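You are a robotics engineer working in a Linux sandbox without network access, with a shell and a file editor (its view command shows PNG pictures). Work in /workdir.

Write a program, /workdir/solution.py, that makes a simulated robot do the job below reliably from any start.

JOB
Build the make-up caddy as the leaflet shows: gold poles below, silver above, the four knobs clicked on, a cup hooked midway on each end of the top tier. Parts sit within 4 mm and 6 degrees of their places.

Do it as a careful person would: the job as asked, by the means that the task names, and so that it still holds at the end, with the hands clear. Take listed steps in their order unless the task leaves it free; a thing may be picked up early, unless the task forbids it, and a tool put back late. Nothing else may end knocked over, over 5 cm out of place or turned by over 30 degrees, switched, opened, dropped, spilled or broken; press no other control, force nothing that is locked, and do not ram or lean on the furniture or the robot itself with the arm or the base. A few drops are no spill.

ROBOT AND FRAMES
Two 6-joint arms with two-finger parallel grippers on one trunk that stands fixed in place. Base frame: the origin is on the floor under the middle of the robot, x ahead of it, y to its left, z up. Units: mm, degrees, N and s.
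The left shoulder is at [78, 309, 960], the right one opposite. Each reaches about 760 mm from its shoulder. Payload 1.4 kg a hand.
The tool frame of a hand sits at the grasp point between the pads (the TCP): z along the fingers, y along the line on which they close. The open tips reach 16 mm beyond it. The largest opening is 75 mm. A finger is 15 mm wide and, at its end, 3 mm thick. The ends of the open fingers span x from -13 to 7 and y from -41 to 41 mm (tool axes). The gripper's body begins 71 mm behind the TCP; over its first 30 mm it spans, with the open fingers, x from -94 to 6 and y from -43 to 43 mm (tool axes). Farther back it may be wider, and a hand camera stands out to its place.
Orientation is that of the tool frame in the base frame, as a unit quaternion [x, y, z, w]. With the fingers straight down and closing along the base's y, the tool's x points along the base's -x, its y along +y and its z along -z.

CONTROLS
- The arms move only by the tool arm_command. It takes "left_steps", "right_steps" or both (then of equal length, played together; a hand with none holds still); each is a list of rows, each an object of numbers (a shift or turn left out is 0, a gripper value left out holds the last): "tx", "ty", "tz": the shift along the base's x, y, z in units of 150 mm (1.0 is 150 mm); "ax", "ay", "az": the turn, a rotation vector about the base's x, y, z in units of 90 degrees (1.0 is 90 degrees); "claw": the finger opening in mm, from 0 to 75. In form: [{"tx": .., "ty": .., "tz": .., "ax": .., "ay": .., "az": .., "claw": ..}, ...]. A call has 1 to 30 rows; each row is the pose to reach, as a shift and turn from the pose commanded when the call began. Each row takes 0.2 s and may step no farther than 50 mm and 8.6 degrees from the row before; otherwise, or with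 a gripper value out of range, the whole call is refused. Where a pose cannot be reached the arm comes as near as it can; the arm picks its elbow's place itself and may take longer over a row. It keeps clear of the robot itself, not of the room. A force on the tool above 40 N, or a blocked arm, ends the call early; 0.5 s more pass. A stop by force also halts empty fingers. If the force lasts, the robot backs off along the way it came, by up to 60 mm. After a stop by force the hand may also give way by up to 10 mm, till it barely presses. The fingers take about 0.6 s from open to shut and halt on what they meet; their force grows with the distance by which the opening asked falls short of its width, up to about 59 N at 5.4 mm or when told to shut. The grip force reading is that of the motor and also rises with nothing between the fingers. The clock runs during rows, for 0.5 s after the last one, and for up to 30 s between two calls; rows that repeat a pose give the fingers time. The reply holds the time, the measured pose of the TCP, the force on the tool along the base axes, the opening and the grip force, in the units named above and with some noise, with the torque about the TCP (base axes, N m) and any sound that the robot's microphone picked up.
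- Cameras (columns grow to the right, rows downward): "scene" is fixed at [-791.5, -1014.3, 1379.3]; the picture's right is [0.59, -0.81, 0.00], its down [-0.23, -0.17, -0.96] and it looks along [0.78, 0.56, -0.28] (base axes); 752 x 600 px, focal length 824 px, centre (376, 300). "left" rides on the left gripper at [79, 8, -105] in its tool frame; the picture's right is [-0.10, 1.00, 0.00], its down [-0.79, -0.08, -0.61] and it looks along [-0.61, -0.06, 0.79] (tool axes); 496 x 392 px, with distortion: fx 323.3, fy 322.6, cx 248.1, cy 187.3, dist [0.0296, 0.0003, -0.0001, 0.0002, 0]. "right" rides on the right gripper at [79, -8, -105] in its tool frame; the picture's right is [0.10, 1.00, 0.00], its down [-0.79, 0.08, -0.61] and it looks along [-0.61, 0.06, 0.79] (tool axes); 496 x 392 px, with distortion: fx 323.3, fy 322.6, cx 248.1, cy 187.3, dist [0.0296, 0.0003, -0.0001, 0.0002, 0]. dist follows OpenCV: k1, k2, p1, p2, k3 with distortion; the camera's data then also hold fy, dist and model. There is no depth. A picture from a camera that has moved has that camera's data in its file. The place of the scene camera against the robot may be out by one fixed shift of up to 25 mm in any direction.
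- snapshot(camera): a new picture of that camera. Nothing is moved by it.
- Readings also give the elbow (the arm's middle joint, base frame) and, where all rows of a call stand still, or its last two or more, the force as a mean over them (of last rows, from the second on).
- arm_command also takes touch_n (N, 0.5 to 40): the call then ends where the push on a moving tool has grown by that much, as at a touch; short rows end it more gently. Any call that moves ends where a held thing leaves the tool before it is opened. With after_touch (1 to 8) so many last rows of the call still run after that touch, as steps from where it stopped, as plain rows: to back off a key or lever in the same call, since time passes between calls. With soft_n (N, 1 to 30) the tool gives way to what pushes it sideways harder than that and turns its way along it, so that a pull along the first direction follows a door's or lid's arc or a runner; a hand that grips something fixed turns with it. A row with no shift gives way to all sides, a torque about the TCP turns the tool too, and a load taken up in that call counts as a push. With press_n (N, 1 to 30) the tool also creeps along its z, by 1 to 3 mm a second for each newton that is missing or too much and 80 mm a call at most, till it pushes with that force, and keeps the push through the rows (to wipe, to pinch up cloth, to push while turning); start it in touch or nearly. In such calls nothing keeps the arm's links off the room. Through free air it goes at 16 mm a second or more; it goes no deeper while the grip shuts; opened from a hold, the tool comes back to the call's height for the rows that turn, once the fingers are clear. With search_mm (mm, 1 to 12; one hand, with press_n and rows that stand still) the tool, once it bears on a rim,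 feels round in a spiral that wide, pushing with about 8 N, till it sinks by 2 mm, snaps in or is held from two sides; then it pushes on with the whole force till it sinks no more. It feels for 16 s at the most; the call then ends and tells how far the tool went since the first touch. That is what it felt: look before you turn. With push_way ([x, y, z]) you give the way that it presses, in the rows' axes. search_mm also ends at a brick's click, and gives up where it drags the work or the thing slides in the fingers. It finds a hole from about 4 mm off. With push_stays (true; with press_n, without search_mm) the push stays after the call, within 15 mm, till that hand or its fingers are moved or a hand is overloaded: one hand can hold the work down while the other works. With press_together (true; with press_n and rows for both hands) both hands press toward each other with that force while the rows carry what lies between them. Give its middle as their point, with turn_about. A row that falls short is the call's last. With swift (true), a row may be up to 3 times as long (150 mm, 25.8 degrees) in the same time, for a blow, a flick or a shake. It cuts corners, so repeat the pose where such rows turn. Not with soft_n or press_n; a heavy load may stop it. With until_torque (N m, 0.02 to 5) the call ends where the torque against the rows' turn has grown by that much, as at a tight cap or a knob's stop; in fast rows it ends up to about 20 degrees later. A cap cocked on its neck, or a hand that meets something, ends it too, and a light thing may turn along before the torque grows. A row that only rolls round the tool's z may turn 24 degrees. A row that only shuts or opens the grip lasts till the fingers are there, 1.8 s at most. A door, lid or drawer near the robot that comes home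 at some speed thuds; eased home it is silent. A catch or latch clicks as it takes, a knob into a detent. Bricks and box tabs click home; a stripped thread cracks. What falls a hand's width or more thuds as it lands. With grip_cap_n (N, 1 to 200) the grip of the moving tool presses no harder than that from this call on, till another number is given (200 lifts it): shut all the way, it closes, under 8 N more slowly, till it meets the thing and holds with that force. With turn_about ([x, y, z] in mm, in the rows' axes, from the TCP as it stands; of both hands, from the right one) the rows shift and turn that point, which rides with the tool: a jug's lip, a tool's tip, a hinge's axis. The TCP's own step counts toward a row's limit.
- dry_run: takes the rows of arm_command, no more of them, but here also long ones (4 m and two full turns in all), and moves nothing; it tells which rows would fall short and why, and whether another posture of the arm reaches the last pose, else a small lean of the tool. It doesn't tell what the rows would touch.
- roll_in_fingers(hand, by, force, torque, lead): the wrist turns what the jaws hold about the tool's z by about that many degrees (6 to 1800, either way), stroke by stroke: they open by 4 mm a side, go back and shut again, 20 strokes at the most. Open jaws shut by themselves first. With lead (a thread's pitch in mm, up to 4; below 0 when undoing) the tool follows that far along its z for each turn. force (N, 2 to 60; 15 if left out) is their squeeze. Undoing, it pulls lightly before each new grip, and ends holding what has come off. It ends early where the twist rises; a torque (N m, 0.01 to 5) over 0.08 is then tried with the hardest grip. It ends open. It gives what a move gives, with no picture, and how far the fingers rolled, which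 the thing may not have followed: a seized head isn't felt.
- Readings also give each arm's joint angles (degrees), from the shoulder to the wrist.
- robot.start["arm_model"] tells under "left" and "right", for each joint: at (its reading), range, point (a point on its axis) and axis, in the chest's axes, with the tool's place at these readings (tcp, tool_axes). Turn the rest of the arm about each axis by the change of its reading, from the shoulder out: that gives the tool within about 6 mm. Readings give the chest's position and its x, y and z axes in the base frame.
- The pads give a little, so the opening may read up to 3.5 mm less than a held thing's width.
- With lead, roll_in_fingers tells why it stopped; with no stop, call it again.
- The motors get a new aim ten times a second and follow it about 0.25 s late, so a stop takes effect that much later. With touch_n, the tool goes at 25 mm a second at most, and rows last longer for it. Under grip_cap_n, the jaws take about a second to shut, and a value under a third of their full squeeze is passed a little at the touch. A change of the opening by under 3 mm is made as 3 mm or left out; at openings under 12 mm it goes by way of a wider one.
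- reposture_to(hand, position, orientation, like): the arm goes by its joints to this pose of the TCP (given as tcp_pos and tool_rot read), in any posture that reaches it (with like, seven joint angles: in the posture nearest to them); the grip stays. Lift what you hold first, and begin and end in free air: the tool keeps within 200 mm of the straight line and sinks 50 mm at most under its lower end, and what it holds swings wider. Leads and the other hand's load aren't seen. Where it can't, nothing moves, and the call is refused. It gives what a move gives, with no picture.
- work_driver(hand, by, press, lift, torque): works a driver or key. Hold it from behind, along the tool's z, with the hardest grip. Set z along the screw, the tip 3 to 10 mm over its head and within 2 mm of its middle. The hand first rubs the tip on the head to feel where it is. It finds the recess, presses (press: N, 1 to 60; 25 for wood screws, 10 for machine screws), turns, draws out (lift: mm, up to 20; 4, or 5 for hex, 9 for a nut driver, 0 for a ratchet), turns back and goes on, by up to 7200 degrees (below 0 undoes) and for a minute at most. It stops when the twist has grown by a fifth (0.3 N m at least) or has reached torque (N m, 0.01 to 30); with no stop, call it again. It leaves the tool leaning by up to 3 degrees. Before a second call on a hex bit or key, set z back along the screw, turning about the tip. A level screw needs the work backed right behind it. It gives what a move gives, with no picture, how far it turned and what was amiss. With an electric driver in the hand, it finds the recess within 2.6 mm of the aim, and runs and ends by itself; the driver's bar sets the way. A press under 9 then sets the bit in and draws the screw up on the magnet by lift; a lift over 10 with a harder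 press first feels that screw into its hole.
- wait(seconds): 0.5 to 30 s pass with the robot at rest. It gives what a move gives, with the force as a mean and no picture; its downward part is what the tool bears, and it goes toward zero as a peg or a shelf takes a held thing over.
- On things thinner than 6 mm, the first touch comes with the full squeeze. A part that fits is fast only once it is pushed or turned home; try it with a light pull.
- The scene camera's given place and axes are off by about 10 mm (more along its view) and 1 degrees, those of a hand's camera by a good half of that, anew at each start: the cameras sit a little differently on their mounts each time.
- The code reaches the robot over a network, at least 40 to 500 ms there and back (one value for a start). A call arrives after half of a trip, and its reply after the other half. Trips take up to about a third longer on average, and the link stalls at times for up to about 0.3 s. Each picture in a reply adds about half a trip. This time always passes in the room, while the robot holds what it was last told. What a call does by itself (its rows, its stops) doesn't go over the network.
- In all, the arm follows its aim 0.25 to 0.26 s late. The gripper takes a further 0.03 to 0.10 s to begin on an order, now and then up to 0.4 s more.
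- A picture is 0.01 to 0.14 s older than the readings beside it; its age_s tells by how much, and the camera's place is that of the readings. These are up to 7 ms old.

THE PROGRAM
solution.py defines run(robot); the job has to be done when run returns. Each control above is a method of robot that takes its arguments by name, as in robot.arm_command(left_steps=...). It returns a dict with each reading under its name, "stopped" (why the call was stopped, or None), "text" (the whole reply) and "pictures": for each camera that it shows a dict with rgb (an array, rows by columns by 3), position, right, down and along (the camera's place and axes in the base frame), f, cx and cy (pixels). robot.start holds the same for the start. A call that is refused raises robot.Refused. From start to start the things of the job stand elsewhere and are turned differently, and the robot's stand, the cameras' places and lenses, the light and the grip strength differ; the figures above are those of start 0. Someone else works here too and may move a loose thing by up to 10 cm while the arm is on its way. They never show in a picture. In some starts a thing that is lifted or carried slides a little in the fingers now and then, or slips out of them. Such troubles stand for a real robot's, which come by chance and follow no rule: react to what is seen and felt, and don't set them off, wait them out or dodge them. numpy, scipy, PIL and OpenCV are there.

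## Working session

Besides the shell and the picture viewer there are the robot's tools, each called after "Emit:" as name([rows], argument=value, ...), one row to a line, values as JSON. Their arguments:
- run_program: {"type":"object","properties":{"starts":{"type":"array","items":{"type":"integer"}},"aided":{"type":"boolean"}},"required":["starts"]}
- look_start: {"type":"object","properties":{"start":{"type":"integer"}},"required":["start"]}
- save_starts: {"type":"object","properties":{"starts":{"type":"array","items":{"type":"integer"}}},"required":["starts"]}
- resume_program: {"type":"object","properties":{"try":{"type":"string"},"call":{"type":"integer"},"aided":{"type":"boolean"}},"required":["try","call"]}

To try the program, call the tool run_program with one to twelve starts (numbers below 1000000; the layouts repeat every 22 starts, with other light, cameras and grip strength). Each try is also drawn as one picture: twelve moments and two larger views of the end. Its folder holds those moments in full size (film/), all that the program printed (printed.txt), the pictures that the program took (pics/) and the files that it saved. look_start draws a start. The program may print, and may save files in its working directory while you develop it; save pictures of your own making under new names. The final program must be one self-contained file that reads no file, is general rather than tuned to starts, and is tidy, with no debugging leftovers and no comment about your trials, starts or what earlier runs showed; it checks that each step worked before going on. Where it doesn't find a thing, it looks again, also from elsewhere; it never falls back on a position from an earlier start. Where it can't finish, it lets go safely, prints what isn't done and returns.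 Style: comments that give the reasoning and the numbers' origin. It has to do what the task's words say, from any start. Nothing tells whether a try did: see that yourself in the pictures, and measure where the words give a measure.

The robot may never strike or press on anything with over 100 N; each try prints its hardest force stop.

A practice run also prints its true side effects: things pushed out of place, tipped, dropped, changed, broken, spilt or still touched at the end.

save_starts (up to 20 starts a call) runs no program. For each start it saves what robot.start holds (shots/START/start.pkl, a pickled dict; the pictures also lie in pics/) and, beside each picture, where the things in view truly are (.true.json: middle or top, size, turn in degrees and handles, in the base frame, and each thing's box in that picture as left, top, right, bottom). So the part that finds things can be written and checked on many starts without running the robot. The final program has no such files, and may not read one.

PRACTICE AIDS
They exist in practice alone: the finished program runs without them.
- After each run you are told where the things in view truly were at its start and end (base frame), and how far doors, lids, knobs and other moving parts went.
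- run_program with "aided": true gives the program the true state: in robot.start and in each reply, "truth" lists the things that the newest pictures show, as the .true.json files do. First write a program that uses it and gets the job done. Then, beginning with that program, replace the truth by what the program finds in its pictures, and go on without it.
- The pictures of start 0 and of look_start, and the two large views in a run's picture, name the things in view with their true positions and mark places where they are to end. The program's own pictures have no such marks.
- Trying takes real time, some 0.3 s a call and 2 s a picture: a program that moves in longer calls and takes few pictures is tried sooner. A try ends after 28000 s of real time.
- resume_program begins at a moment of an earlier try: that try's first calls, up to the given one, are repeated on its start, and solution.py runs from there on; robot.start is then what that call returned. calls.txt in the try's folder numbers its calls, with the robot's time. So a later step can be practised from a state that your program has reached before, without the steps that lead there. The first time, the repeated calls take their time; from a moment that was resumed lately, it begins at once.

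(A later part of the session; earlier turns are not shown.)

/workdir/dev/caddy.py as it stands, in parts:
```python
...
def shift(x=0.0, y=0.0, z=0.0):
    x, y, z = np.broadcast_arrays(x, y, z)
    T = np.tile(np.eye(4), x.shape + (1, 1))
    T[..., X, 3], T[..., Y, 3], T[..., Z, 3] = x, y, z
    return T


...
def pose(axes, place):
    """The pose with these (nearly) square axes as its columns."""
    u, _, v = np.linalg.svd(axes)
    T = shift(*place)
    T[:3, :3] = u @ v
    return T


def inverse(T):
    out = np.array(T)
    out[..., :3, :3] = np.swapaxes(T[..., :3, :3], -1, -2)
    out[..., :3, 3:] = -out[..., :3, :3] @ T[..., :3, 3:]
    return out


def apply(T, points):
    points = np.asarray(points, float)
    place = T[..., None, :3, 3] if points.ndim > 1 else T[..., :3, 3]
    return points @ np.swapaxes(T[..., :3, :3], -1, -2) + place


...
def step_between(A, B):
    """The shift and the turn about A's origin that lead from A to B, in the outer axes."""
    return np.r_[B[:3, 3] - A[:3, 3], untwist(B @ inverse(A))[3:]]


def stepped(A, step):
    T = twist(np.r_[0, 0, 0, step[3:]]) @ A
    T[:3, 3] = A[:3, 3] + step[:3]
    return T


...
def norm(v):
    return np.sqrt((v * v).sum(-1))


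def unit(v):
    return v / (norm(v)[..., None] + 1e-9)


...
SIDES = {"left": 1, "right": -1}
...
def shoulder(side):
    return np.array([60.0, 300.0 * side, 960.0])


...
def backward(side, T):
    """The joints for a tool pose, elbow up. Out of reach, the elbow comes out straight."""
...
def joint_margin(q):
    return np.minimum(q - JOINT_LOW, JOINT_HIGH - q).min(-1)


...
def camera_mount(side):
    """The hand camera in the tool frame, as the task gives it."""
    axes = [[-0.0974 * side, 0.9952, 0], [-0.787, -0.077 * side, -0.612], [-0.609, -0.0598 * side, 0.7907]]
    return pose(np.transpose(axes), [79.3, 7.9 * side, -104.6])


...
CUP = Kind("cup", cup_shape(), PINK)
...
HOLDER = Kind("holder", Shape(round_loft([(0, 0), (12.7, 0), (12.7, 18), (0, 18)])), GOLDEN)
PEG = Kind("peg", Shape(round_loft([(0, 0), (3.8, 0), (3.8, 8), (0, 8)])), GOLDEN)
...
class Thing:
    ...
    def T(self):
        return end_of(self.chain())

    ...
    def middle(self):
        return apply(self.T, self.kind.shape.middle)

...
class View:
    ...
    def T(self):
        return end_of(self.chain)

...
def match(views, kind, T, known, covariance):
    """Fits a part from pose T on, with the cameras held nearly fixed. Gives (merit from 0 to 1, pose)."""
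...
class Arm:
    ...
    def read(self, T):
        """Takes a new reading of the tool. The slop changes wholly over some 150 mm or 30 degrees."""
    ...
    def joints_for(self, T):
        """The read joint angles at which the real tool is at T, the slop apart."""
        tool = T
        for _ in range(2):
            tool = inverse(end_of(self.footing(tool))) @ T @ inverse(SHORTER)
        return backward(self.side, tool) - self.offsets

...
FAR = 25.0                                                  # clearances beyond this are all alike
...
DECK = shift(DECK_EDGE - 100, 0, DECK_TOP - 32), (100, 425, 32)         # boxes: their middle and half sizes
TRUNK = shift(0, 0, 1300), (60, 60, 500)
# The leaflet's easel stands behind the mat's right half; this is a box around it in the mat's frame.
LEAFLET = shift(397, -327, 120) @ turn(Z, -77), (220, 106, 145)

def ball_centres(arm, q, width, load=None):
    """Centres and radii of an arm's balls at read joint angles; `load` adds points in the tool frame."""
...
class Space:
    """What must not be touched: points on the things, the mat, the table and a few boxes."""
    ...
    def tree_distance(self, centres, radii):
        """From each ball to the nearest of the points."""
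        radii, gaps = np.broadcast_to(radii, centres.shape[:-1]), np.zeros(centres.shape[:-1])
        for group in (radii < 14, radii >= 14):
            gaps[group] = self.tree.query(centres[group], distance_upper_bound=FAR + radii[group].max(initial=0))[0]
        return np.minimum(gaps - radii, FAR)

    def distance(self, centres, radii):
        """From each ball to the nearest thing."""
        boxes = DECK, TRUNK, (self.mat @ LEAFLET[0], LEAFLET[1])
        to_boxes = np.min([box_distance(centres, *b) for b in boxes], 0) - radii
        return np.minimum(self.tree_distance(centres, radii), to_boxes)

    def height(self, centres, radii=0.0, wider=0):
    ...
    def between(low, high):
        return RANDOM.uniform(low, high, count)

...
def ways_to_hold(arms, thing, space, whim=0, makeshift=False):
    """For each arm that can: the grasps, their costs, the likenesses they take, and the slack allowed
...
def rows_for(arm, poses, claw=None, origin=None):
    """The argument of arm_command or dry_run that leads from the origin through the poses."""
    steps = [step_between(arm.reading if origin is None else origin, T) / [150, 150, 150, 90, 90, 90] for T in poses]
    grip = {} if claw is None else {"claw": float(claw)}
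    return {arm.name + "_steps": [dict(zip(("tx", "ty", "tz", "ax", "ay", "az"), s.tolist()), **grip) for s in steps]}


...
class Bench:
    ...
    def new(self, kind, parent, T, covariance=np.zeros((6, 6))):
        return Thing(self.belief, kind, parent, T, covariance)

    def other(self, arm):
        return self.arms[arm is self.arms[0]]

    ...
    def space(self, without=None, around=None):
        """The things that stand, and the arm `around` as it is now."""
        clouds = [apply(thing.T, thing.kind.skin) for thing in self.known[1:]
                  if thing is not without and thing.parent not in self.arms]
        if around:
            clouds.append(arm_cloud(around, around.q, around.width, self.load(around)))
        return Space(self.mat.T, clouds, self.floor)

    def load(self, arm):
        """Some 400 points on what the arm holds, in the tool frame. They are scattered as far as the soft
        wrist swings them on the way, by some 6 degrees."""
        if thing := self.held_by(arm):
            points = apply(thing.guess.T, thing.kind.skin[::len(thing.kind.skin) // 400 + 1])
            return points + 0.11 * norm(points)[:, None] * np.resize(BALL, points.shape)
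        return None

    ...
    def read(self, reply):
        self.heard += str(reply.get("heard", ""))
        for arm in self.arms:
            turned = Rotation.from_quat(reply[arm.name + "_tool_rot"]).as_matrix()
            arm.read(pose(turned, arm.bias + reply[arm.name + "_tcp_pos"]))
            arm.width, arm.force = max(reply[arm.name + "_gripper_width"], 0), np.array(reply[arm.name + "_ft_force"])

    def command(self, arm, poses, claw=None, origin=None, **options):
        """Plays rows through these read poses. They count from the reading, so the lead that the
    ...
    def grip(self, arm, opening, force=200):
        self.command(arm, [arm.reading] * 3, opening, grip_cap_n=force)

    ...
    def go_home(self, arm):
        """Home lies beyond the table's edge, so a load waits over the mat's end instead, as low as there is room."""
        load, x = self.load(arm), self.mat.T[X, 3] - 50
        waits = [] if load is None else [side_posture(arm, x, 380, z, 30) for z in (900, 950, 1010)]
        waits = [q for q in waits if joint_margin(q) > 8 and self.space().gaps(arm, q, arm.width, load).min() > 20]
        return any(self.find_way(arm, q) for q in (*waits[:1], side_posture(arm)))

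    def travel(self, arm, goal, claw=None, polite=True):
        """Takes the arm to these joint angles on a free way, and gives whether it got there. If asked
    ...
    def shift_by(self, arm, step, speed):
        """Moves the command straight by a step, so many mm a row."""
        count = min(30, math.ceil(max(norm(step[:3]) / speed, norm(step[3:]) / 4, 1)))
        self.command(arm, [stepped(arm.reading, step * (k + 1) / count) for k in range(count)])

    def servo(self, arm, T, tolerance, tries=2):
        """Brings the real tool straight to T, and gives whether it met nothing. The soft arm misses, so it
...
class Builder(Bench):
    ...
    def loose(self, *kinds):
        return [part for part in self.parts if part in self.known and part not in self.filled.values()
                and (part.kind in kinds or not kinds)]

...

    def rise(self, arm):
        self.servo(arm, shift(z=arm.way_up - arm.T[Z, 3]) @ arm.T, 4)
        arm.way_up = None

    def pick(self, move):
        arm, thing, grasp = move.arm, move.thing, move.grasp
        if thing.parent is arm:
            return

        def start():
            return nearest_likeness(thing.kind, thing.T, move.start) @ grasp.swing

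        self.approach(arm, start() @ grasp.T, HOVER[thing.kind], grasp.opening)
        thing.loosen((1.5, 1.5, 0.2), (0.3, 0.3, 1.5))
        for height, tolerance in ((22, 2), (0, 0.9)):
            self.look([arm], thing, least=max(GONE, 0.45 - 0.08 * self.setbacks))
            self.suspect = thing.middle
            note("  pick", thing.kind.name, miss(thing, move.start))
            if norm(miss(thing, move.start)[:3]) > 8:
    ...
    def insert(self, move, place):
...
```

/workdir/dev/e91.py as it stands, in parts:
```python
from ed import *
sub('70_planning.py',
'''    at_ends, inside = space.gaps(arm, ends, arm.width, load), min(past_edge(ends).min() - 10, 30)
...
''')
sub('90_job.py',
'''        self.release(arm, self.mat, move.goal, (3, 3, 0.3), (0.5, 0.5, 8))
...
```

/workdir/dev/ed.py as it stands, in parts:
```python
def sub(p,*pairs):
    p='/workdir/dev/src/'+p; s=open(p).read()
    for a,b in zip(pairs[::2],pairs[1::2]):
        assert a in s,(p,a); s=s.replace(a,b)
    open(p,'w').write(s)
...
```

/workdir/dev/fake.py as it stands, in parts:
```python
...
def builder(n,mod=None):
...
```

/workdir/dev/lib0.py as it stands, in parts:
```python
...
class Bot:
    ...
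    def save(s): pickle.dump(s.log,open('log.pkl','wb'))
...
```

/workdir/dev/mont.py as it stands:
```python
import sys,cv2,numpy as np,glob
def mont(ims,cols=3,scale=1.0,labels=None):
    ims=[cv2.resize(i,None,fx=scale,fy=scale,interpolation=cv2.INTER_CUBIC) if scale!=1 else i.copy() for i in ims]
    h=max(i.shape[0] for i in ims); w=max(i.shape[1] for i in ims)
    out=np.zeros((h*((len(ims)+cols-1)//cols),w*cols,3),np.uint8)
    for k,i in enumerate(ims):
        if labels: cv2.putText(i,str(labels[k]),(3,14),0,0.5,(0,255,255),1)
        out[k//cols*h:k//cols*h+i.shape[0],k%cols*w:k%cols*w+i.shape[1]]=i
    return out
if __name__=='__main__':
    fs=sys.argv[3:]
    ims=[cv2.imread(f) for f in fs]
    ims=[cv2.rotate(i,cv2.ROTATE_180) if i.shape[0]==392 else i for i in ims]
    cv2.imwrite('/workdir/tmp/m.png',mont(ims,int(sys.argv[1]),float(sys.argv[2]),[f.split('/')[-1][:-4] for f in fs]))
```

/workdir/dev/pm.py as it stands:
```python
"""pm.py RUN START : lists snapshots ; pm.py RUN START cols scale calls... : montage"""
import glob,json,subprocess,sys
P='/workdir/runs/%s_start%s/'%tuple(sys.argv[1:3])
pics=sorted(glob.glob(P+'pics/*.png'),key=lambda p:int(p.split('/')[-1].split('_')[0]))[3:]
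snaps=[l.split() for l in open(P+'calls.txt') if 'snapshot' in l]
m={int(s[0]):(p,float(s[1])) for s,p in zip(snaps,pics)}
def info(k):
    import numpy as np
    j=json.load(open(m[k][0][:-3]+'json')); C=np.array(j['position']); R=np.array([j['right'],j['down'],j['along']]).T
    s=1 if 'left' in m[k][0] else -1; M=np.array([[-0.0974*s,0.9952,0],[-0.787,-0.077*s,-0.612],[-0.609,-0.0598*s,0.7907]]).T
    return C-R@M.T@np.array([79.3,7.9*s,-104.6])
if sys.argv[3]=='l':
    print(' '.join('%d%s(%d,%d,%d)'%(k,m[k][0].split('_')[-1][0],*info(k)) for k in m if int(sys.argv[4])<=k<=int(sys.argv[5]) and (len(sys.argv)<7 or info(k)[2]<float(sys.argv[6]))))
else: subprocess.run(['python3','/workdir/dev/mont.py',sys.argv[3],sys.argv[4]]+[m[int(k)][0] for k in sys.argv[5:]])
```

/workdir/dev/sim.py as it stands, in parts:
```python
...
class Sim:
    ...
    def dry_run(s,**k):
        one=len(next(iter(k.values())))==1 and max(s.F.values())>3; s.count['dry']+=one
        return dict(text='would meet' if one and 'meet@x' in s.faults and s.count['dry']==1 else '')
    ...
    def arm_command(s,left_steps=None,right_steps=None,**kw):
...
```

```bash
cd /workdir; python3 - <<'E'
from PIL import Image, ImageDraw
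S=[1000,1001,1004,1005,1007,1012,1013,1014,1015,1017]
W=Image.new('RGB',(5*380,2*380))
for i,s in enumerate(S):
    import glob
    f=sorted(glob.glob(f'runs/021_start{s}/film/*.png'))[-1]; im=Image.open(f).convert('RGB')
    im=im.crop((90,90,570,570)).resize((380,380)); ImageDraw.Draw(im).text((4,4),str(s),fill='yellow'); W.paste(im,(i%5*380,i//5*380))
W.save('tmp/ends.png')
E
python3 dev/pm.py 021 1014 l 880 1020; tail -75 runs/021_start1014/calls.txt | awk '{printf "%s %.1f %s; ", $1, $2-p, substr($4,1,3); p=$2}'
```

```text
881r(373,-194,818) 885l(384,0,1009) 888r(368,-89,1021) 889l(384,0,1009) 893l(384,0,1009) 894r(369,-91,998) 897l(384,0,1009) 898r(369,-89,989) 910r(370,-89,1020) 911l(384,0,1009) 929l(222,243,822) 935l(247,126,998) 939r(326,-473,900) 942r(452,-398,948) 945r(461,-175,956) 948r(318,-192,950) 951l(356,191,1003) 954l(476,306,996) 957l(387,48,1051) 960l(235,81,955) 963l(373,402,928) 966r(215,-164,979) 969l(237,386,909) 979l(220,243,821)
938 1221.5 arm; 939 0.1 sna; 940 0.3 dry; 941 2.4 arm; 942 0.2 sna; 943 0.3 dry; 944 2.6 arm; 945 0.3 sna; 946 0.3 dry; 947 1.6 arm; 948 0.2 sna; 949 0.2 dry; 950 3.1 arm; 951 0.1 sna; 952 0.3 dry; 953 1.8 arm; 954 0.2 sna; 955 0.2 dry; 956 3.1 arm; 957 0.1 sna; 958 0.3 dry; 959 4.0 arm; 960 0.2 sna; 961 0.3 dry; 962 4.8 arm; 963 0.2 sna; 964 0.3 dry; 965 2.6 arm; 966 0.1 sna; 967 0.3 dry; 968 1.8 arm; 969 0.2 sna; 970 31.5 arm; 971 0.2 dry; 972 0.2 dry; 973 2.4 arm; 974 0.2 dry; 975 0.2 dry; 976 2.8 arm; 977 0.2 dry; 978 2.4 arm; 979 0.3 sna; 980 1.6 arm; 981 1.3 arm; 982 0.9 arm; 983 1.3 arm; 984 0.8 arm; 985 1.3 arm; 986 0.8 arm; 987 1.3 arm; 988 0.8 arm; 989 1.3 arm; 990 0.8 arm; 991 1.3 arm; 992 0.9 arm; 993 1.2 arm; 994 0.8 arm; 995 1.3 arm; 996 0.8 arm; 997 1.3 arm; 998 0.8 arm; 999 1.5 arm; 1000 0.8 arm; 1001 1.2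 arm; 1002 0.9 arm; 1003 1.2 arm; 1004 0.9 arm; 1005 1.2 arm; 1006 0.8 arm; 1007 1.3 arm; 1008 0.8 arm; 1009 1.2 arm; 1010 0.9 arm; 1011 1.2 arm; 1012 0.9 arm; 
```

View /workdir/tmp/ends.png

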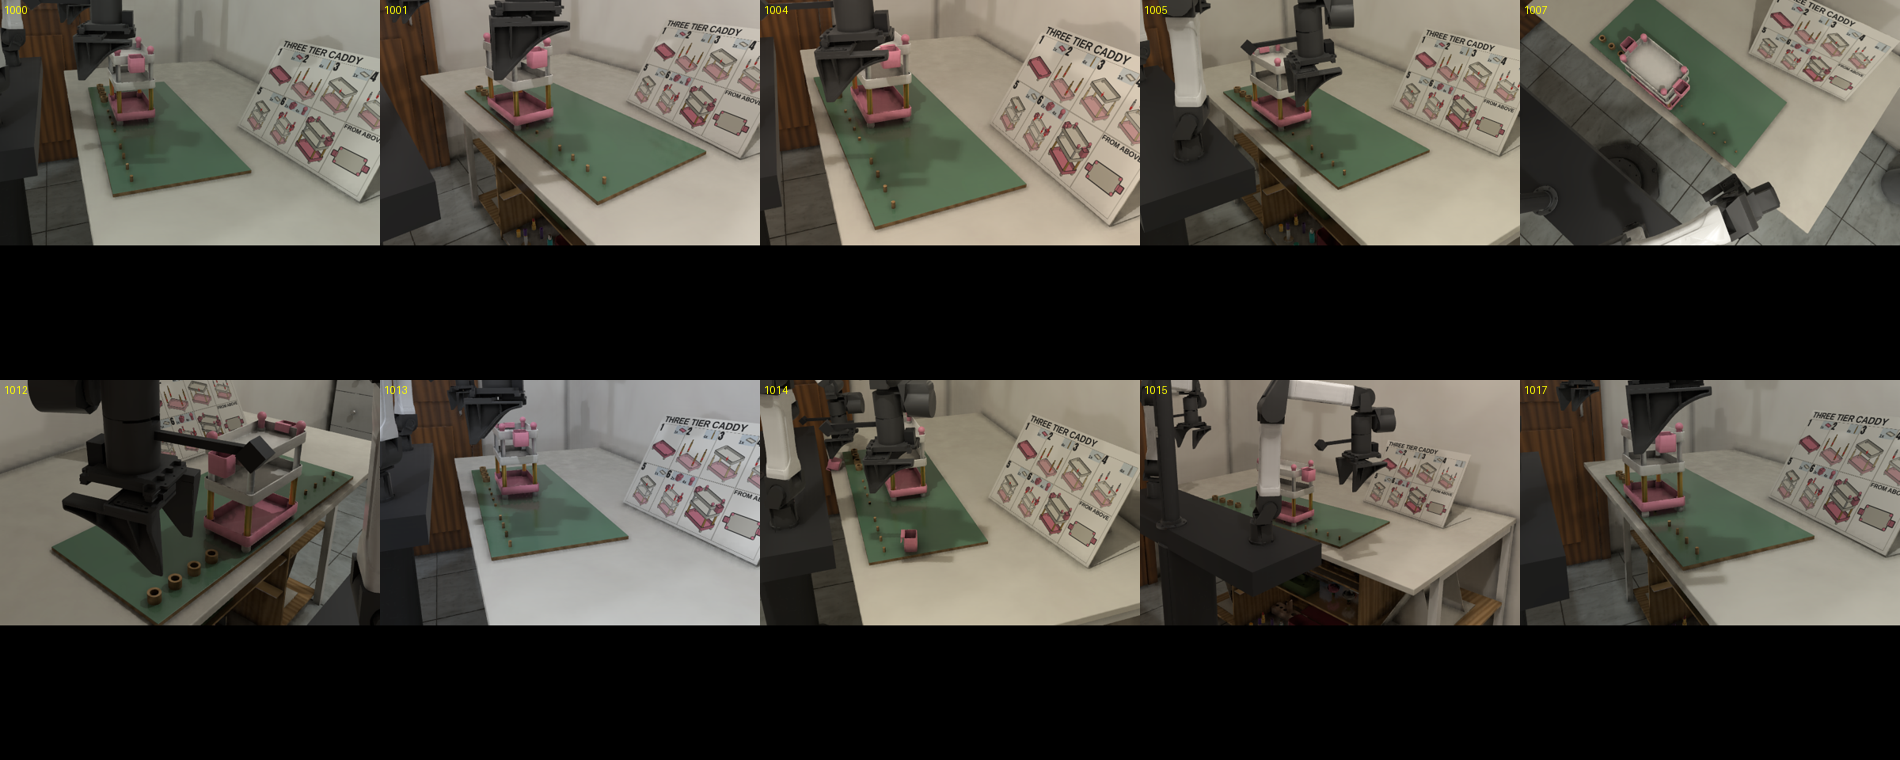

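View /workdir/runs/021_start1014/film.png

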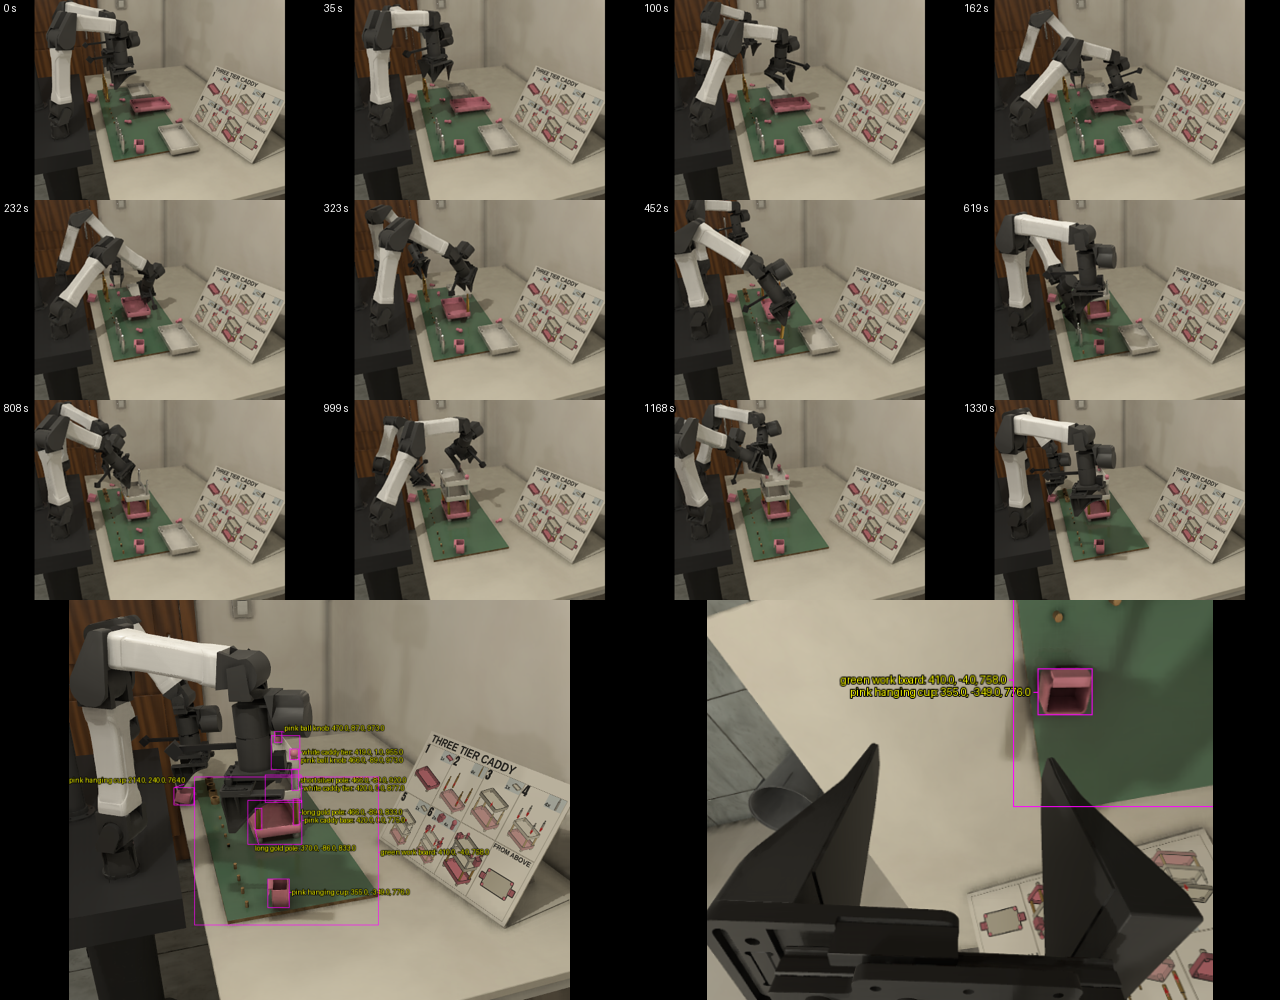

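```bash
cd /workdir; python3 - <<'E'
import sys,json,glob; sys.path.insert(0,'dev')
from caddy import *
P='runs/021_start1014/'
pics=sorted(glob.glob(P+'pics/*.png'),key=lambda p:int(p.split('/')[-1].split('_')[0]))[3:]
snaps=[int(l.split()[0]) for l in open(P+'calls.txt') if 'snapshot' in l]; m=dict(zip(snaps,pics)); out=[]
for k in (929,979):
    j=json.load(open(m[k][:-3]+'json')); T=pose(np.array([j['right'],j['down'],j['along']]).T,j['position'])@inverse(camera_mount(1)); out.append(T); print(T.round(3),backward(1,T).round(1),joint_margin(backward(1,T)))
np.save('tmp/stuck.npy',np.array(out))
E
cat > dev/probe.py <<'E'
from caddy import *
import re
def run(robot):
    b=Builder(robot); a=b.arms[0]; T=np.load('/workdir/tmp/stuck.npy')[1]
    def short(t): return ' | '.join(l[:330] for l in t.split('\n') if not re.match(r'(left|right|time|chest|heard)[_ a-z]*:',l))
    def go(step,n=3):
        r=robot.arm_command(**rows_for(a,[stepped(a.reading,np.array(step,float)*(k+1)/n) for k in range(n)])); b.read(r); print('go',step,a.reading[:3,3].round(1),a.force,short(r['text']))
    def ask():
        for s in ([0,0,12],[0,0,30],[10,0,0],[20,0,5],[15,0,15],[10,0,30],[0,0,-10]):
            print('   dry',s,short(robot.dry_run(**rows_for(a,[stepped(a.reading,np.r_[s,0,0,0]*(k+1)/3) for k in range(3)]))['text']))
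    b.grip(a,24)
    print(b.travel(a,backward(1,shift(70,0,130)@T)))
    go([-10,0,-60,0,0,0],6)
    for _ in range(2): go(step_between(a.reading,T).round(1).tolist(),8)
    ask()
    go([0,0,-12,0,0,0],2); go([0,0,-12,0,0,0],2); ask()
    go([0,0,30,0,0,0]); go([0,0,30,0,0,0]); go([20,0,5,0,0,0]); go([0,0,30,0,0,0])
E
cat > solution.py <<'E'
import sys
sys.path.insert(0, "/workdir/dev")
from probe import run
E
```

```text
[[-9.16000e-01  4.01000e-01  1.20000e-02  2.22239e+02]
 [ 4.01000e-01  9.16000e-01  2.00000e-03  2.43435e+02]
 [-1.00000e-02  7.00000e-03 -1.00000e+00  8.22885e+02]
 [ 0.00000e+00  0.00000e+00  0.00000e+00  1.00000e+00]] [-20.4  -0.3 143.6  36.1   0.3  -3.3] 31.416944327462346
[[-9.15000e-01  4.03000e-01 -4.00000e-03  2.20543e+02]
 [ 4.03000e-01  9.15000e-01  7.00000e-03  2.43914e+02]
 [ 7.00000e-03  5.00000e-03 -1.00000e+00  8.21344e+02]
 [ 0.00000e+00  0.00000e+00  0.00000e+00  1.00000e+00]] [-20.4   0.6 143.3  36.5   0.3  -3.4] 31.667462531878982
```

Emit:
run_program(starts=[1014], aided=true)

```text
start 1014: the program ran to its end; ended at 19 s after 26 calls; force stops 1, the hardest at 46 N; side effects: none; picture: runs/022_start1014/film.png
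truly, at the start (base frame, mm): pink caddy base middle [507.0, 22.0, 771.0], turned -179.0 degrees; white caddy tier middle [500.0, 259.0, 767.0], turned -91.0 degrees; white caddy tier middle [532.0, -325.0, 767.0], turned 89.0 degrees; long gold pole middle [302.0, 343.0, 813.0], turned -91.0 degrees; short silver pole middle [289.0, -347.0, 797.0], turned -91.0 degrees; long gold pole middle [301.0, 291.0, 813.0], turned -91.0 degrees; short silver pole middle [290.0, -295.0, 797.0], turned -91.0 degrees; long gold pole middle [300.0, 239.0, 813.0], turned -91.0 degrees; short silver pole middle [291.0, -243.0, 797.0], turned -91.0 degrees; long gold pole middle [299.0, 187.0, 813.0], turned -91.0 degrees; short silver pole middle [292.0, -191.0, 797.0], turned -91.0 degrees; pink hanging cup middle [214.0, 240.0, 764.0], turned 71.0 degrees; pink hanging cup middle [355.0, -349.0, 776.0], turned 75.0 degrees; pink ball knob middle [364.0, 441.0, 755.0], turned -87.0 degrees; pink ball knob middle [382.0, 161.0, 764.0], turned 132.0 degrees; pink ball knob middle [607.0, -159.0, 755.0], turned 113.0 degrees
truly, at the end (base frame, mm): pink caddy base middle [507.0, 22.0, 771.0], turned -179.0 degrees; white caddy tier middle [500.0, 259.0, 767.0], turned -91.0 degrees; white caddy tier middle [533.0, -325.0, 767.0], turned 89.0 degrees; long gold pole middle [302.0, 343.0, 813.0], turned -91.0 degrees; short silver pole middle [289.0, -347.0, 797.0], turned -91.0 degrees; long gold pole middle [301.0, 291.0, 813.0], turned -91.0 degrees; short silver pole middle [290.0, -295.0, 797.0], turned -91.0 degrees; long gold pole middle [299.0, 239.0, 813.0], turned -92.0 degrees; short silver pole middle [291.0, -243.0, 797.0], turned -91.0 degrees; long gold pole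 middle [298.0, 187.0, 813.0], turned -90.0 degrees; short silver pole middle [292.0, -191.0, 797.0], turned -91.0 degrees; pink hanging cup middle [214.0, 240.0, 764.0], turned 71.0 degrees; pink hanging cup middle [355.0, -349.0, 776.0], turned 75.0 degrees; pink ball knob middle [364.0, 441.0, 755.0], turned -87.0 degrees; pink ball knob middle [382.0, 161.0, 764.0], turned 132.0 degrees; pink ball knob middle [607.0, -159.0, 755.0], turned 113.0 degrees
True
go [-10, 0, -60, 0, 0, 0] [279.9 244.2 892.7] [0.3 0.3 1.4] left joints allow a turn about the tool's z of: [110.0, -130.0]
go [-59.4, -0.3, -71.4, -0.1, -0.3, 0.1] [220.4 245.  820. ] [ 1.4  0.5 -0.3] left joints allow a turn about the tool's z of: [90.0, -130.0]
go [0.1, -1.1, 1.3, 0.1, 0.1, 0.3] [221.2 242.9 821. ] [ 0.5  1.2 -0.6] left joints allow a turn about the tool's z of: [100.0, -130.0]
   dry [0, 0, 12] every row is in reach
   dry [0, 0, 30] every row is in reach
   dry [10, 0, 0] every row is in reach
   dry [20, 0, 5] every row is in reach
   dry [15, 0, 15] every row is in reach
   dry [10, 0, 30] every row is in reach
   dry [0, 0, -10] every row is in reach
go [0, 0, -12, 0, 0, 0] [237.9 240.9 810.8] [-1.2  0.4 16.7] left joints allow a turn about the tool's z of: [80.0, -130.0]
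go [0, 0, -12, 0, 0, 0] [245.6 237.4 807.1] [-7.4  1.7 19.1] left joints allow a turn about the tool's z of: [90.0, -130.0] | stops so far: 1, the hardest at 46 N | stopped in row 2 (left hand): the force on the tool passed its limit at 46 N (the readings are from after the stop); the commanded pose is now the measured one
   dry [0, 0, 12] every row is in reach
   dry [0, 0, 30] every row is in reach
   dry [10, 0, 0] every row is in reach
   dry [20, 0, 5] every row is in reach
   dry [15, 0, 15] every row is in reach
   dry [10, 0, 30] every row is in reach
   dry [0, 0, -10] every row is in reach
go [0, 0, 30, 0, 0, 0] [241.2 239.7 834. ] [-0.7 -0.2 -1.3] left joints allow a turn about the tool's z of: [120.0, -130.0] | stops so far: 1, the hardest at 46 N
go [0, 0, 30, 0, 0, 0] [241.9 239.7 864.5] [-0.9 -0.4 -1.6] left joints allow a turn about the tool's z of: [120.0, -130.0] | stops so far: 1, the hardest at 46 N
go [20, 0, 5, 0, 0, 0] [260.7 239.2 868.8] [-1.7 -0.4 -0.3] left joints allow a turn about the tool's z of: [120.0, -130.0] | stops so far: 1, the hardest at 46 N
go [0, 0, 30, 0, 0, 0] [261.  239.  898.4] [ 0.   0.  -0.8] left joints allow a turn about the tool's z of: [120.0, -130.0] | stops so far: 1, the hardest at 46 N
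```

```bash
cd /workdir; cp tmp/final_v2.py solution.py; cat runs/022_start1014/printed.txt
```

```text
True
go [-10, 0, -60, 0, 0, 0] [279.9 244.2 892.7] [0.3 0.3 1.4] left joints allow a turn about the tool's z of: [110.0, -130.0]
go [-59.4, -0.3, -71.4, -0.1, -0.3, 0.1] [220.4 245.  820. ] [ 1.4  0.5 -0.3] left joints allow a turn about the tool's z of: [90.0, -130.0]
go [0.1, -1.1, 1.3, 0.1, 0.1, 0.3] [221.2 242.9 821. ] [ 0.5  1.2 -0.6] left joints allow a turn about the tool's z of: [100.0, -130.0]
   dry [0, 0, 12] every row is in reach
   dry [0, 0, 30] every row is in reach
   dry [10, 0, 0] every row is in reach
   dry [20, 0, 5] every row is in reach
   dry [15, 0, 15] every row is in reach
   dry [10, 0, 30] every row is in reach
   dry [0, 0, -10] every row is in reach
go [0, 0, -12, 0, 0, 0] [237.9 240.9 810.8] [-1.2  0.4 16.7] left joints allow a turn about the tool's z of: [80.0, -130.0]
go [0, 0, -12, 0, 0, 0] [245.6 237.4 807.1] [-7.4  1.7 19.1] left joints allow a turn about the tool's z of: [90.0, -130.0] | stops so far: 1, the hardest at 46 N | stopped in row 2 (left hand): the force on the tool passed its limit at 46 N (the readings are from after the stop); the commanded pose is now the measured one
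   dry [0, 0, 12] every row is in reach
   dry [0, 0, 30] every row is in reach
   dry [10, 0, 0] every row is in reach
   dry [20, 0, 5] every row is in reach
   dry [15, 0, 15] every row is in reach
   dry [10, 0, 30] every row is in reach
   dry [0, 0, -10] every row is in reach
go [0, 0, 30, 0, 0, 0] [241.2 239.7 834. ] [-0.7 -0.2 -1.3] left joints allow a turn about the tool's z of: [120.0, -130.0] | stops so far: 1, the hardest at 46 N
go [0, 0, 30, 0, 0, 0] [241.9 239.7 864.5] [-0.9 -0.4 -1.6] left joints allow a turn about the tool's z of: [120.0, -130.0] | stops so far: 1, the hardest at 46 N
go [20, 0, 5, 0, 0, 0] [260.7 239.2 868.8] [-1.7 -0.4 -0.3] left joints allow a turn about the tool's z of: [120.0, -130.0] | stops so far: 1, the hardest at 46 N
go [0, 0, 30, 0, 0, 0] [261.  239.  898.4] [ 0.   0.  -0.8] left joints allow a turn about the tool's z of: [120.0, -130.0] | stops so far: 1, the hardest at 46 N
```

```bash
cd /workdir/dev; cat > e93.py <<'E'
from ed import *
sub('70_planning.py',
'''TRUNK = shift(0, 0, 1300), (60, 60, 500)
''','''TRUNK = shift(0, 0, 1300), (60, 60, 500)
FOOT_RADIUS, FOOT_TOP = 85.0, 1000.0                        # a column round each arm's foot and shoulder
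''',
'''        """From each ball to the nearest thing."""
''','''        """From each ball to the nearest thing. The arms' feet count only for the hand's small balls: its
        camera can get round to them, while the big balls of the upper arm start there."""
''',
'''        return np.minimum(self.tree_distance(centres, radii), to_boxes)
''','''        to_axes = np.min([norm((centres - shoulder(side))[..., :2]) for side in SIDES.values()], 0)
        to_feet = np.where(radii < 30, np.maximum(to_axes - FOOT_RADIUS, centres[..., Z] - FOOT_TOP) - radii, FAR)
        return np.min([self.tree_distance(centres, radii), to_boxes, to_feet], 0)
''')
between('90_job.py','    def rise(self, arm):','    def pick(','''    def rise(self, arm):
        """Takes the hand straight up again. Should the robot hold it back, then near the shoulder it is
        the arm's own foot that bars the way, and farther out the other arm."""
        def up():
            self.servo(arm, shift(z=arm.way_up - arm.T[Z, 3]) @ arm.T, 4)

        try:
            up()
        except HeldBack:
            outward = (arm.T[:3, 3] - shoulder(arm.side)) * [1, 1, 0]
            if norm(outward) < 250:
                self.shift_by(arm, np.r_[25 * unit(outward), 0, 0, 0], 6)
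            else:
                self.go_home(self.other(arm))
            up()
        arm.way_up = None

''')
E
python3 e93.py; python3 build.py; python3 unused.py
(timeout 280 python3 fake.py 2 9 7 > ../tmp/f1.txt 2>&1 &); (timeout 280 python3 fake.py 18 14 102 > ../tmp/f2.txt 2>&1 &)
cat > probe.py <<'E'
from caddy import *
import re
def run(robot):
    b=Builder(robot); a=b.arms[0]; T=np.load('/workdir/tmp/stuck.npy')[1]
    def short(t): return ' | '.join(l[:330] for l in t.split('\n') if not re.match(r'(left|right|time|chest|heard)[_ a-z]*:',l) and 'allow a turn' not in l)
    real=robot.arm_command
    class R:
        Refused=robot.Refused; dry_run=robot.dry_run
        def arm_command(**k):
            r=real(**k); print('   cmd',r['left_tcp_pos'],r['left_ft_force'],short(r['text'])); return r
    b.robot=R
    def go(step,n=3): b.command(a,[stepped(a.reading,np.array(step,float)*(k+1)/n) for k in range(n)])
    b.grip(a,24)
    print(b.travel(a,backward(1,shift(70,0,130)@T)))
    go([-10,0,-60,0,0,0],6)
    for _ in range(2): go(step_between(a.reading,T),8)
    a.way_up=a.T[2,3]+10
    try:
        for _ in range(4):
            if norm(a.force)<8: go([-5,1,-3,0,0,0])
    except Trouble as t: print('T',t)
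    print('rise')
    try: b.rise(a); print('risen')
    except Trouble as t: print('T',t)
E
cat > ../solution.py <<'E'
import sys
sys.path.insert(0, "/workdir/dev")
from probe import run
E
```

```text
never used: {'run'}
```

Emit:
run_program(starts=[1014], aided=true)

```text
start 1014: the program ran to its end; ended at 16 s after 12 calls; force stops 0; side effects: none; picture: runs/023_start1014/film.png
truly, at the start (base frame, mm): pink caddy base middle [507.0, 22.0, 771.0], turned -179.0 degrees; white caddy tier middle [500.0, 259.0, 767.0], turned -91.0 degrees; white caddy tier middle [532.0, -325.0, 767.0], turned 89.0 degrees; long gold pole middle [302.0, 343.0, 813.0], turned -91.0 degrees; short silver pole middle [289.0, -347.0, 797.0], turned -91.0 degrees; long gold pole middle [301.0, 291.0, 813.0], turned -91.0 degrees; short silver pole middle [290.0, -295.0, 797.0], turned -91.0 degrees; long gold pole middle [300.0, 239.0, 813.0], turned -91.0 degrees; short silver pole middle [291.0, -243.0, 797.0], turned -91.0 degrees; long gold pole middle [299.0, 187.0, 813.0], turned -91.0 degrees; short silver pole middle [292.0, -191.0, 797.0], turned -91.0 degrees; pink hanging cup middle [214.0, 240.0, 764.0], turned 71.0 degrees; pink hanging cup middle [355.0, -349.0, 776.0], turned 75.0 degrees; pink ball knob middle [364.0, 441.0, 755.0], turned -87.0 degrees; pink ball knob middle [382.0, 161.0, 764.0], turned 132.0 degrees; pink ball knob middle [607.0, -159.0, 755.0], turned 113.0 degrees
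truly, at the end (base frame, mm): pink caddy base middle [507.0, 22.0, 771.0], turned -179.0 degrees; white caddy tier middle [500.0, 259.0, 767.0], turned -91.0 degrees; white caddy tier middle [533.0, -325.0, 767.0], turned 89.0 degrees; long gold pole middle [302.0, 343.0, 813.0], turned -91.0 degrees; short silver pole middle [289.0, -347.0, 797.0], turned -91.0 degrees; long gold pole middle [301.0, 291.0, 813.0], turned -91.0 degrees; short silver pole middle [290.0, -295.0, 797.0], turned -91.0 degrees; long gold pole middle [299.0, 239.0, 813.0], turned -91.0 degrees; short silver pole middle [291.0, -243.0, 797.0], turned -91.0 degrees; long gold pole middle [299.0, 187.0, 813.0], turned -91.0 degrees; short silver pole middle [292.0, -191.0, 797.0], turned -91.0 degrees; pink hanging cup middle [214.0, 240.0, 764.0], turned 71.0 degrees; pink hanging cup middle [355.0, -349.0, 776.0], turned 75.0 degrees; pink ball knob middle [364.0, 441.0, 755.0], turned -87.0 degrees; pink ball knob middle [382.0, 161.0, 764.0], turned 132.0 degrees; pink ball knob middle [607.0, -159.0, 755.0], turned 113.0 degrees
   cmd [305.4, 130.0, 987.5] [0.1, -0.6, 0.3] 
   cmd [289.6, 243.4, 951.4] [0.9, 0.3, 1.2] 
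True
   cmd [280.1, 244.7, 892.4] [0.2, 0.2, 1.5] 
   cmd [220.5, 244.3, 820.4] [1.3, 0.1, -0.4] 
   cmd [220.5, 243.3, 820.9] [1.2, 0.9, -1.2] 
   cmd [218.6, 243.9, 817.8] [2.7, -0.7, -0.7] 
   cmd [218.6, 243.9, 817.8] [2.6, -1.4, 1.1] left hand out of reach, approached as far as the arm can: row 2 (row 2: the arm would meet the robot's body; short by 4.0 mm and 0.0 degrees)
T the left arm was held back from the robot itself
rise
   cmd [218.6, 243.9, 817.8] [1.9, 1.0, -0.6] left hand out of reach, approached as far as the arm can: row 1 (row 1: the arm would meet the robot's body; short by 7.0 mm and 0.0 degrees)
   cmd [233.8, 237.9, 819.8] [-3.7, 1.3, 5.4] 
   cmd [239.3, 236.4, 828.4] [0.9, -0.1, -1.3] 
   cmd [234.7, 237.5, 831.0] [0.8, 0.0, -1.1] 
risen
```

```bash
cd /workdir; cp tmp/final_v2.py solution.py; cat tmp/f1.txt tmp/f2.txt
```

```text
(no output)
```

```bash
cd /workdir; for s in 1004 1005; do python3 dev/pm.py 021 $s l 60 200; sed -n '75,175p' runs/021_start$s/calls.txt | awk '{printf "%s %.1f %s; ", $1, $2-p, substr($4,1,1); p=$2}'; echo; done; cat tmp/f1.txt tmp/f2.txt
```

```text
60r(306,-200,943) 64r(347,-3,823) 68r(343,0,792) 75r(346,0,819) 78r(441,166,824) 84r(441,165,778) 90r(443,167,821) 96l(396,36,817) 100l(396,35,794) 107l(396,35,816) 110l(413,256,815) 115l(413,257,777) 121l(409,256,814) 124l(402,84,820) 129l(411,175,973) 132l(441,262,883) 135l(311,201,880) 139r(407,-41,915) 142r(435,49,945) 145r(278,28,891) 149r(450,27,816) 153r(448,25,790) 161r(448,25,813) 164r(427,-403,821) 169r(425,-405,781) 180r(470,-314,945) 183r(393,-460,953) 186r(424,-532,912) 189r(281,-467,903) 192r(265,-378,889) 195r(361,-241,897) 199r(489,-128,835)
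75 131.0 s; 76 2.1 d; 77 2.7 a; 78 0.4 s; 79 2.1 a; 80 1.5 a; 81 1.5 a; 82 1.3 a; 83 1.1 a; 84 0.4 s; 85 1.9 a; 86 1.3 a; 87 1.8 a; 88 1.8 a; 89 1.2 a; 90 0.4 s; 91 4.7 d; 92 5.2 a; 93 2.0 a; 94 0.4 d; 95 3.0 a; 96 0.3 s; 97 2.3 a; 98 1.3 a; 99 1.1 a; 100 0.5 s; 101 2.1 a; 102 1.3 a; 103 1.1 a; 104 1.7 a; 105 1.7 a; 106 1.3 a; 107 0.3 s; 108 1.7 d; 109 2.8 a; 110 0.5 s; 111 2.4 a; 112 1.6 a; 113 1.3 a; 114 1.0 a; 115 0.5 s; 116 2.0 a; 117 1.2 a; 118 1.9 a; 119 1.7 a; 120 1.2 a; 121 0.5 s; 122 5.3 d; 123 3.6 a; 124 0.4 s; 125 2.9 a; 126 0.6 d; 127 3.3 a; 128 1.7 a; 129 0.4 s; 130 0.6 d; 131 2.5 a; 132 0.4 s; 133 0.6 d; 134 3.0 a; 135 0.4 s; 136 0.9 d; 137 4.6 a; 138 1.7 a; 139 0.4 s; 140 0.6 d; 141 2.9 a; 142 0.5 s; 143 0.7 d; 144 5.8 a; 145 0.5 s; 146 25.4 a; 147 0.5 d; 148 3.5 a; 149 0.4 s; 150 2.5 a; 151 1.2 a; 152 1.1 a; 153 0.4 s; 154 2.4 a; 155 1.3 a; 156 1.0 a; 157 1.2 a; 158 1.9 a; 159 1.8 a; 160 1.1 a; 161 0.6 s; 162 1.7 d; 163 4.1 a; 164 0.4 s; 165 2.3 a; 166 1.6 a; 167 1.3 a; 168 1.0 a; 169 0.4 s; 170 2.5 a; 171 1.3 a; 172 1.3 a; 173 1.2 a; 174 1.5 a; 175 1.7 a; 
60l(349,368,936) 63l(379,-182,873) 68r(465,-278,841) 71r(342,-265,851) 75l(445,158,850) 79l(443,158,821) 88l(444,157,850) 91l(482,265,847) 96l(480,264,805) 101l(482,264,843) 105r(374,-84,816) 109r(375,-84,792) 115r(375,-85,811) 118r(471,-445,816) 123r(468,-447,777) 129r(474,-446,815) 133l(323,-15,816) 137l(324,-18,796) 145r(425,-72,952) 150r(296,7,927) 156l(407,122,889) 159r(322,-173,874) 162l(479,15,903) 167l(260,-103,870) 171l(324,-16,819) 175l(324,-16,794) 183l(255,8,892) 188r(304,-128,886) 191r(444,-95,905) 196l(374,95,929) 199l(475,-6,933)
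75 116.1 s; 76 2.0 a; 77 1.2 a; 78 0.8 a; 79 0.1 s; 80 1.8 a; 81 1.0 a; 82 0.8 a; 83 0.8 a; 84 0.8 a; 85 0.8 a; 86 1.5 a; 87 1.6 a; 88 0.2 s; 89 1.2 d; 90 3.3 a; 91 0.1 s; 92 2.0 a; 93 1.2 a; 94 1.3 a; 95 1.0 a; 96 0.1 s; 97 1.5 a; 98 1.0 a; 99 1.4 a; 100 1.6 a; 101 0.1 s; 102 6.5 a; 103 0.1 d; 104 2.5 a; 105 0.0 s; 106 1.8 a; 107 1.0 a; 108 0.8 a; 109 0.1 s; 110 1.6 a; 111 1.0 a; 112 0.9 a; 113 1.4 a; 114 1.4 a; 115 0.1 s; 116 1.0 d; 117 4.2 a; 118 0.1 s; 119 2.4 a; 120 1.2 a; 121 1.0 a; 122 0.9 a; 123 0.1 s; 124 1.7 a; 125 1.0 a; 126 1.4 a; 127 1.4 a; 128 0.9 a; 129 0.0 s; 130 4.8 d; 131 4.8 a; 132 1.4 a; 133 0.1 s; 134 1.9 a; 135 1.1 a; 136 0.8 a; 137 0.1 s; 138 1.8 a; 139 1.0 a; 140 1.3 a; 141 1.5 a; 142 0.4 d; 143 3.0 a; 144 1.6 a; 145 0.1 s; 146 8.7 d; 147 5.2 a; 148 0.1 d; 149 5.6 a; 150 0.1 s; 151 0.2 d; 152 3.4 a; 153 0.3 d; 154 5.2 a; 155 1.6 a; 156 0.1 s; 157 0.2 d; 158 4.0 a; 159 0.1 s; 160 0.4 d; 161 2.7 a; 162 0.1 s; 163 0.3 d; 164 4.0 a; 165 0.1 d; 166 6.4 a; 167 0.1 s; 168 12.1 a; 169 0.3 d; 170 4.8 a; 171 0.1 s; 172 2.1 a; 173 1.0 a; 174 1.0 a; 175 0.1 s; 
```

```bash
cd /workdir; for i in $(seq 1 34); do pgrep -f fake.py >/dev/null || break; sleep 5; done; cat tmp/f1.txt tmp/f2.txt
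```

```text
# 2 [405.  -4.] cup 1: no grasp brings the cup to its place
cup 1: no grasp brings the cup to its place
cup 2: no cup is to be found
cup 2: no cup is to be found
cup 2: no cup is to be found
cup 2: no cup is to be found
cup 2: no cup is to be found
cup 2: no cup is to be found
site [430.   1.] filled 16 fail {'cup 1': 2, 'cup 2': 6} detours 5 worst direct (0.79 1.72 1.86) watch (-0.61 -0.56 -0.25) time 750 cpu 114
# 9 [ 396. -119.] site [404. -58.] filled 17 fail {} detours 2 worst direct (2.29 2.38 2.41) watch (-2.15 -0.67 -0.60) time 756 cpu 77
# 18 [396.  60.] site [430.  -1.] filled 17 fail {} detours 1 worst direct (1.64 1.70 4.24) watch (-2.11 -2.06 -0.65) time 736 cpu 94
# 14 [ 450. -103.] site [432. -44.] filled 17 fail {} detours 5 worst direct (0.75 1.53 1.67) watch (-0.66 -0.48 -0.22) time 851 cpu 79
```

```bash
cd /workdir/dev; pkill -f fake.py; cat > t73.py <<'E'
from fake import *
b,F=builder('2'); cup=min(b.loose(CUP),key=lambda c:c.middle[0]); print(cup.middle,cup.T.round(2))
for name,sp in (('with poles',b.space(without=cup)),('no poles',Space(b.mat.T,[apply(t.T,t.kind.skin) for t in b.known[1:] if t.kind in(HOLDER,PEG)],b.floor))):
  caddy.FOOT_RADIUS=0
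  for a,gs,costs,starts,_ in ways_to_hold(b.arms,cup,sp,0,True):
    for k in np.argsort(costs)[:14]:
        if np.isfinite(costs[k]):
            tool=starts[k]@gs[k].swing@gs[k].T; c,r=ball_centres(a,a.joints_for(shift(z=np.array([0,20,50]))@tool),gs[k].opening); s=r<30
            d=norm((c[:,s]-shoulder(a.side))[...,:2])-r[s]; j=d[0].argmin()
            print(name,a.name,round(costs[k],2),'w',gs[k].width,'tcp',tool[:3,3].round(),'z',tool[:3,2].round(2),'x',tool[:3,0].round(2),'axis gap',d.min(1).round(),c[0,s][j].round())
E
timeout 60 python3 t73.py; ls -d ../runs/*_start{2,24,46,68} 2>/dev/null; grep -a -A14 "== cup 1" $(ls ../runs/01[4-9]_start{2,24,46}/log.txt 2>/dev/null) | cut -c1-150 | grep -a "direct\|detour\| at \|width\|TROUBLE"
```

```text
[214.   240.   763.62] [[ -0.26  -0.33  -0.91 235.27]
 [  0.09  -0.95   0.31 232.68]
 [ -0.96   0.     0.28 761.33]
 [  0.     0.     0.     1.  ]]
no poles left 0.45 w 44.4 tcp [213. 240. 775.] z [-0.1   0.03 -0.99] x [-0.94  0.32  0.11] axis gap [80. 80. 80.] [146. 266. 903.]
no poles left 0.58 w 44.4 tcp [213. 240. 775.] z [-0.26  0.09 -0.96] x [-0.91  0.31  0.28] axis gap [104. 104. 104.] [168. 258. 913.]
no poles left 0.6 w 44.4 tcp [212. 241. 775.] z [ 0.06 -0.02 -1.  ] x [-0.94  0.32 -0.07] axis gap [59. 59. 59.] [125. 273. 888.]
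no poles left 0.82 w 44.4 tcp [214. 240. 775.] z [-0.42  0.14 -0.9 ] x [-0.85  0.29  0.44] axis gap [129. 129. 129.] [192. 250. 919.]
../runs/005_start2
../runs/006_start2
../runs/007_start2
../runs/011_start2
../runs/018_start24
../runs/019_start46
../runs/019_start46/log.txt-991 1434  direct (inf 2.47) left
../runs/019_start46/log.txt-1002 1453   at [-0.6 0.2 -0.3 0.0 -0.2 -0.1] [-0.5 0.2 0.6]
../runs/019_start46/log.txt-1003 1455   width 43.50 44.40
../runs/019_start46/log.txt-1005 1459 TROUBLE cup 1 the left arm was held back from the robot itself
../runs/019_start46/log.txt-1006 1459  direct (1.70) left
```

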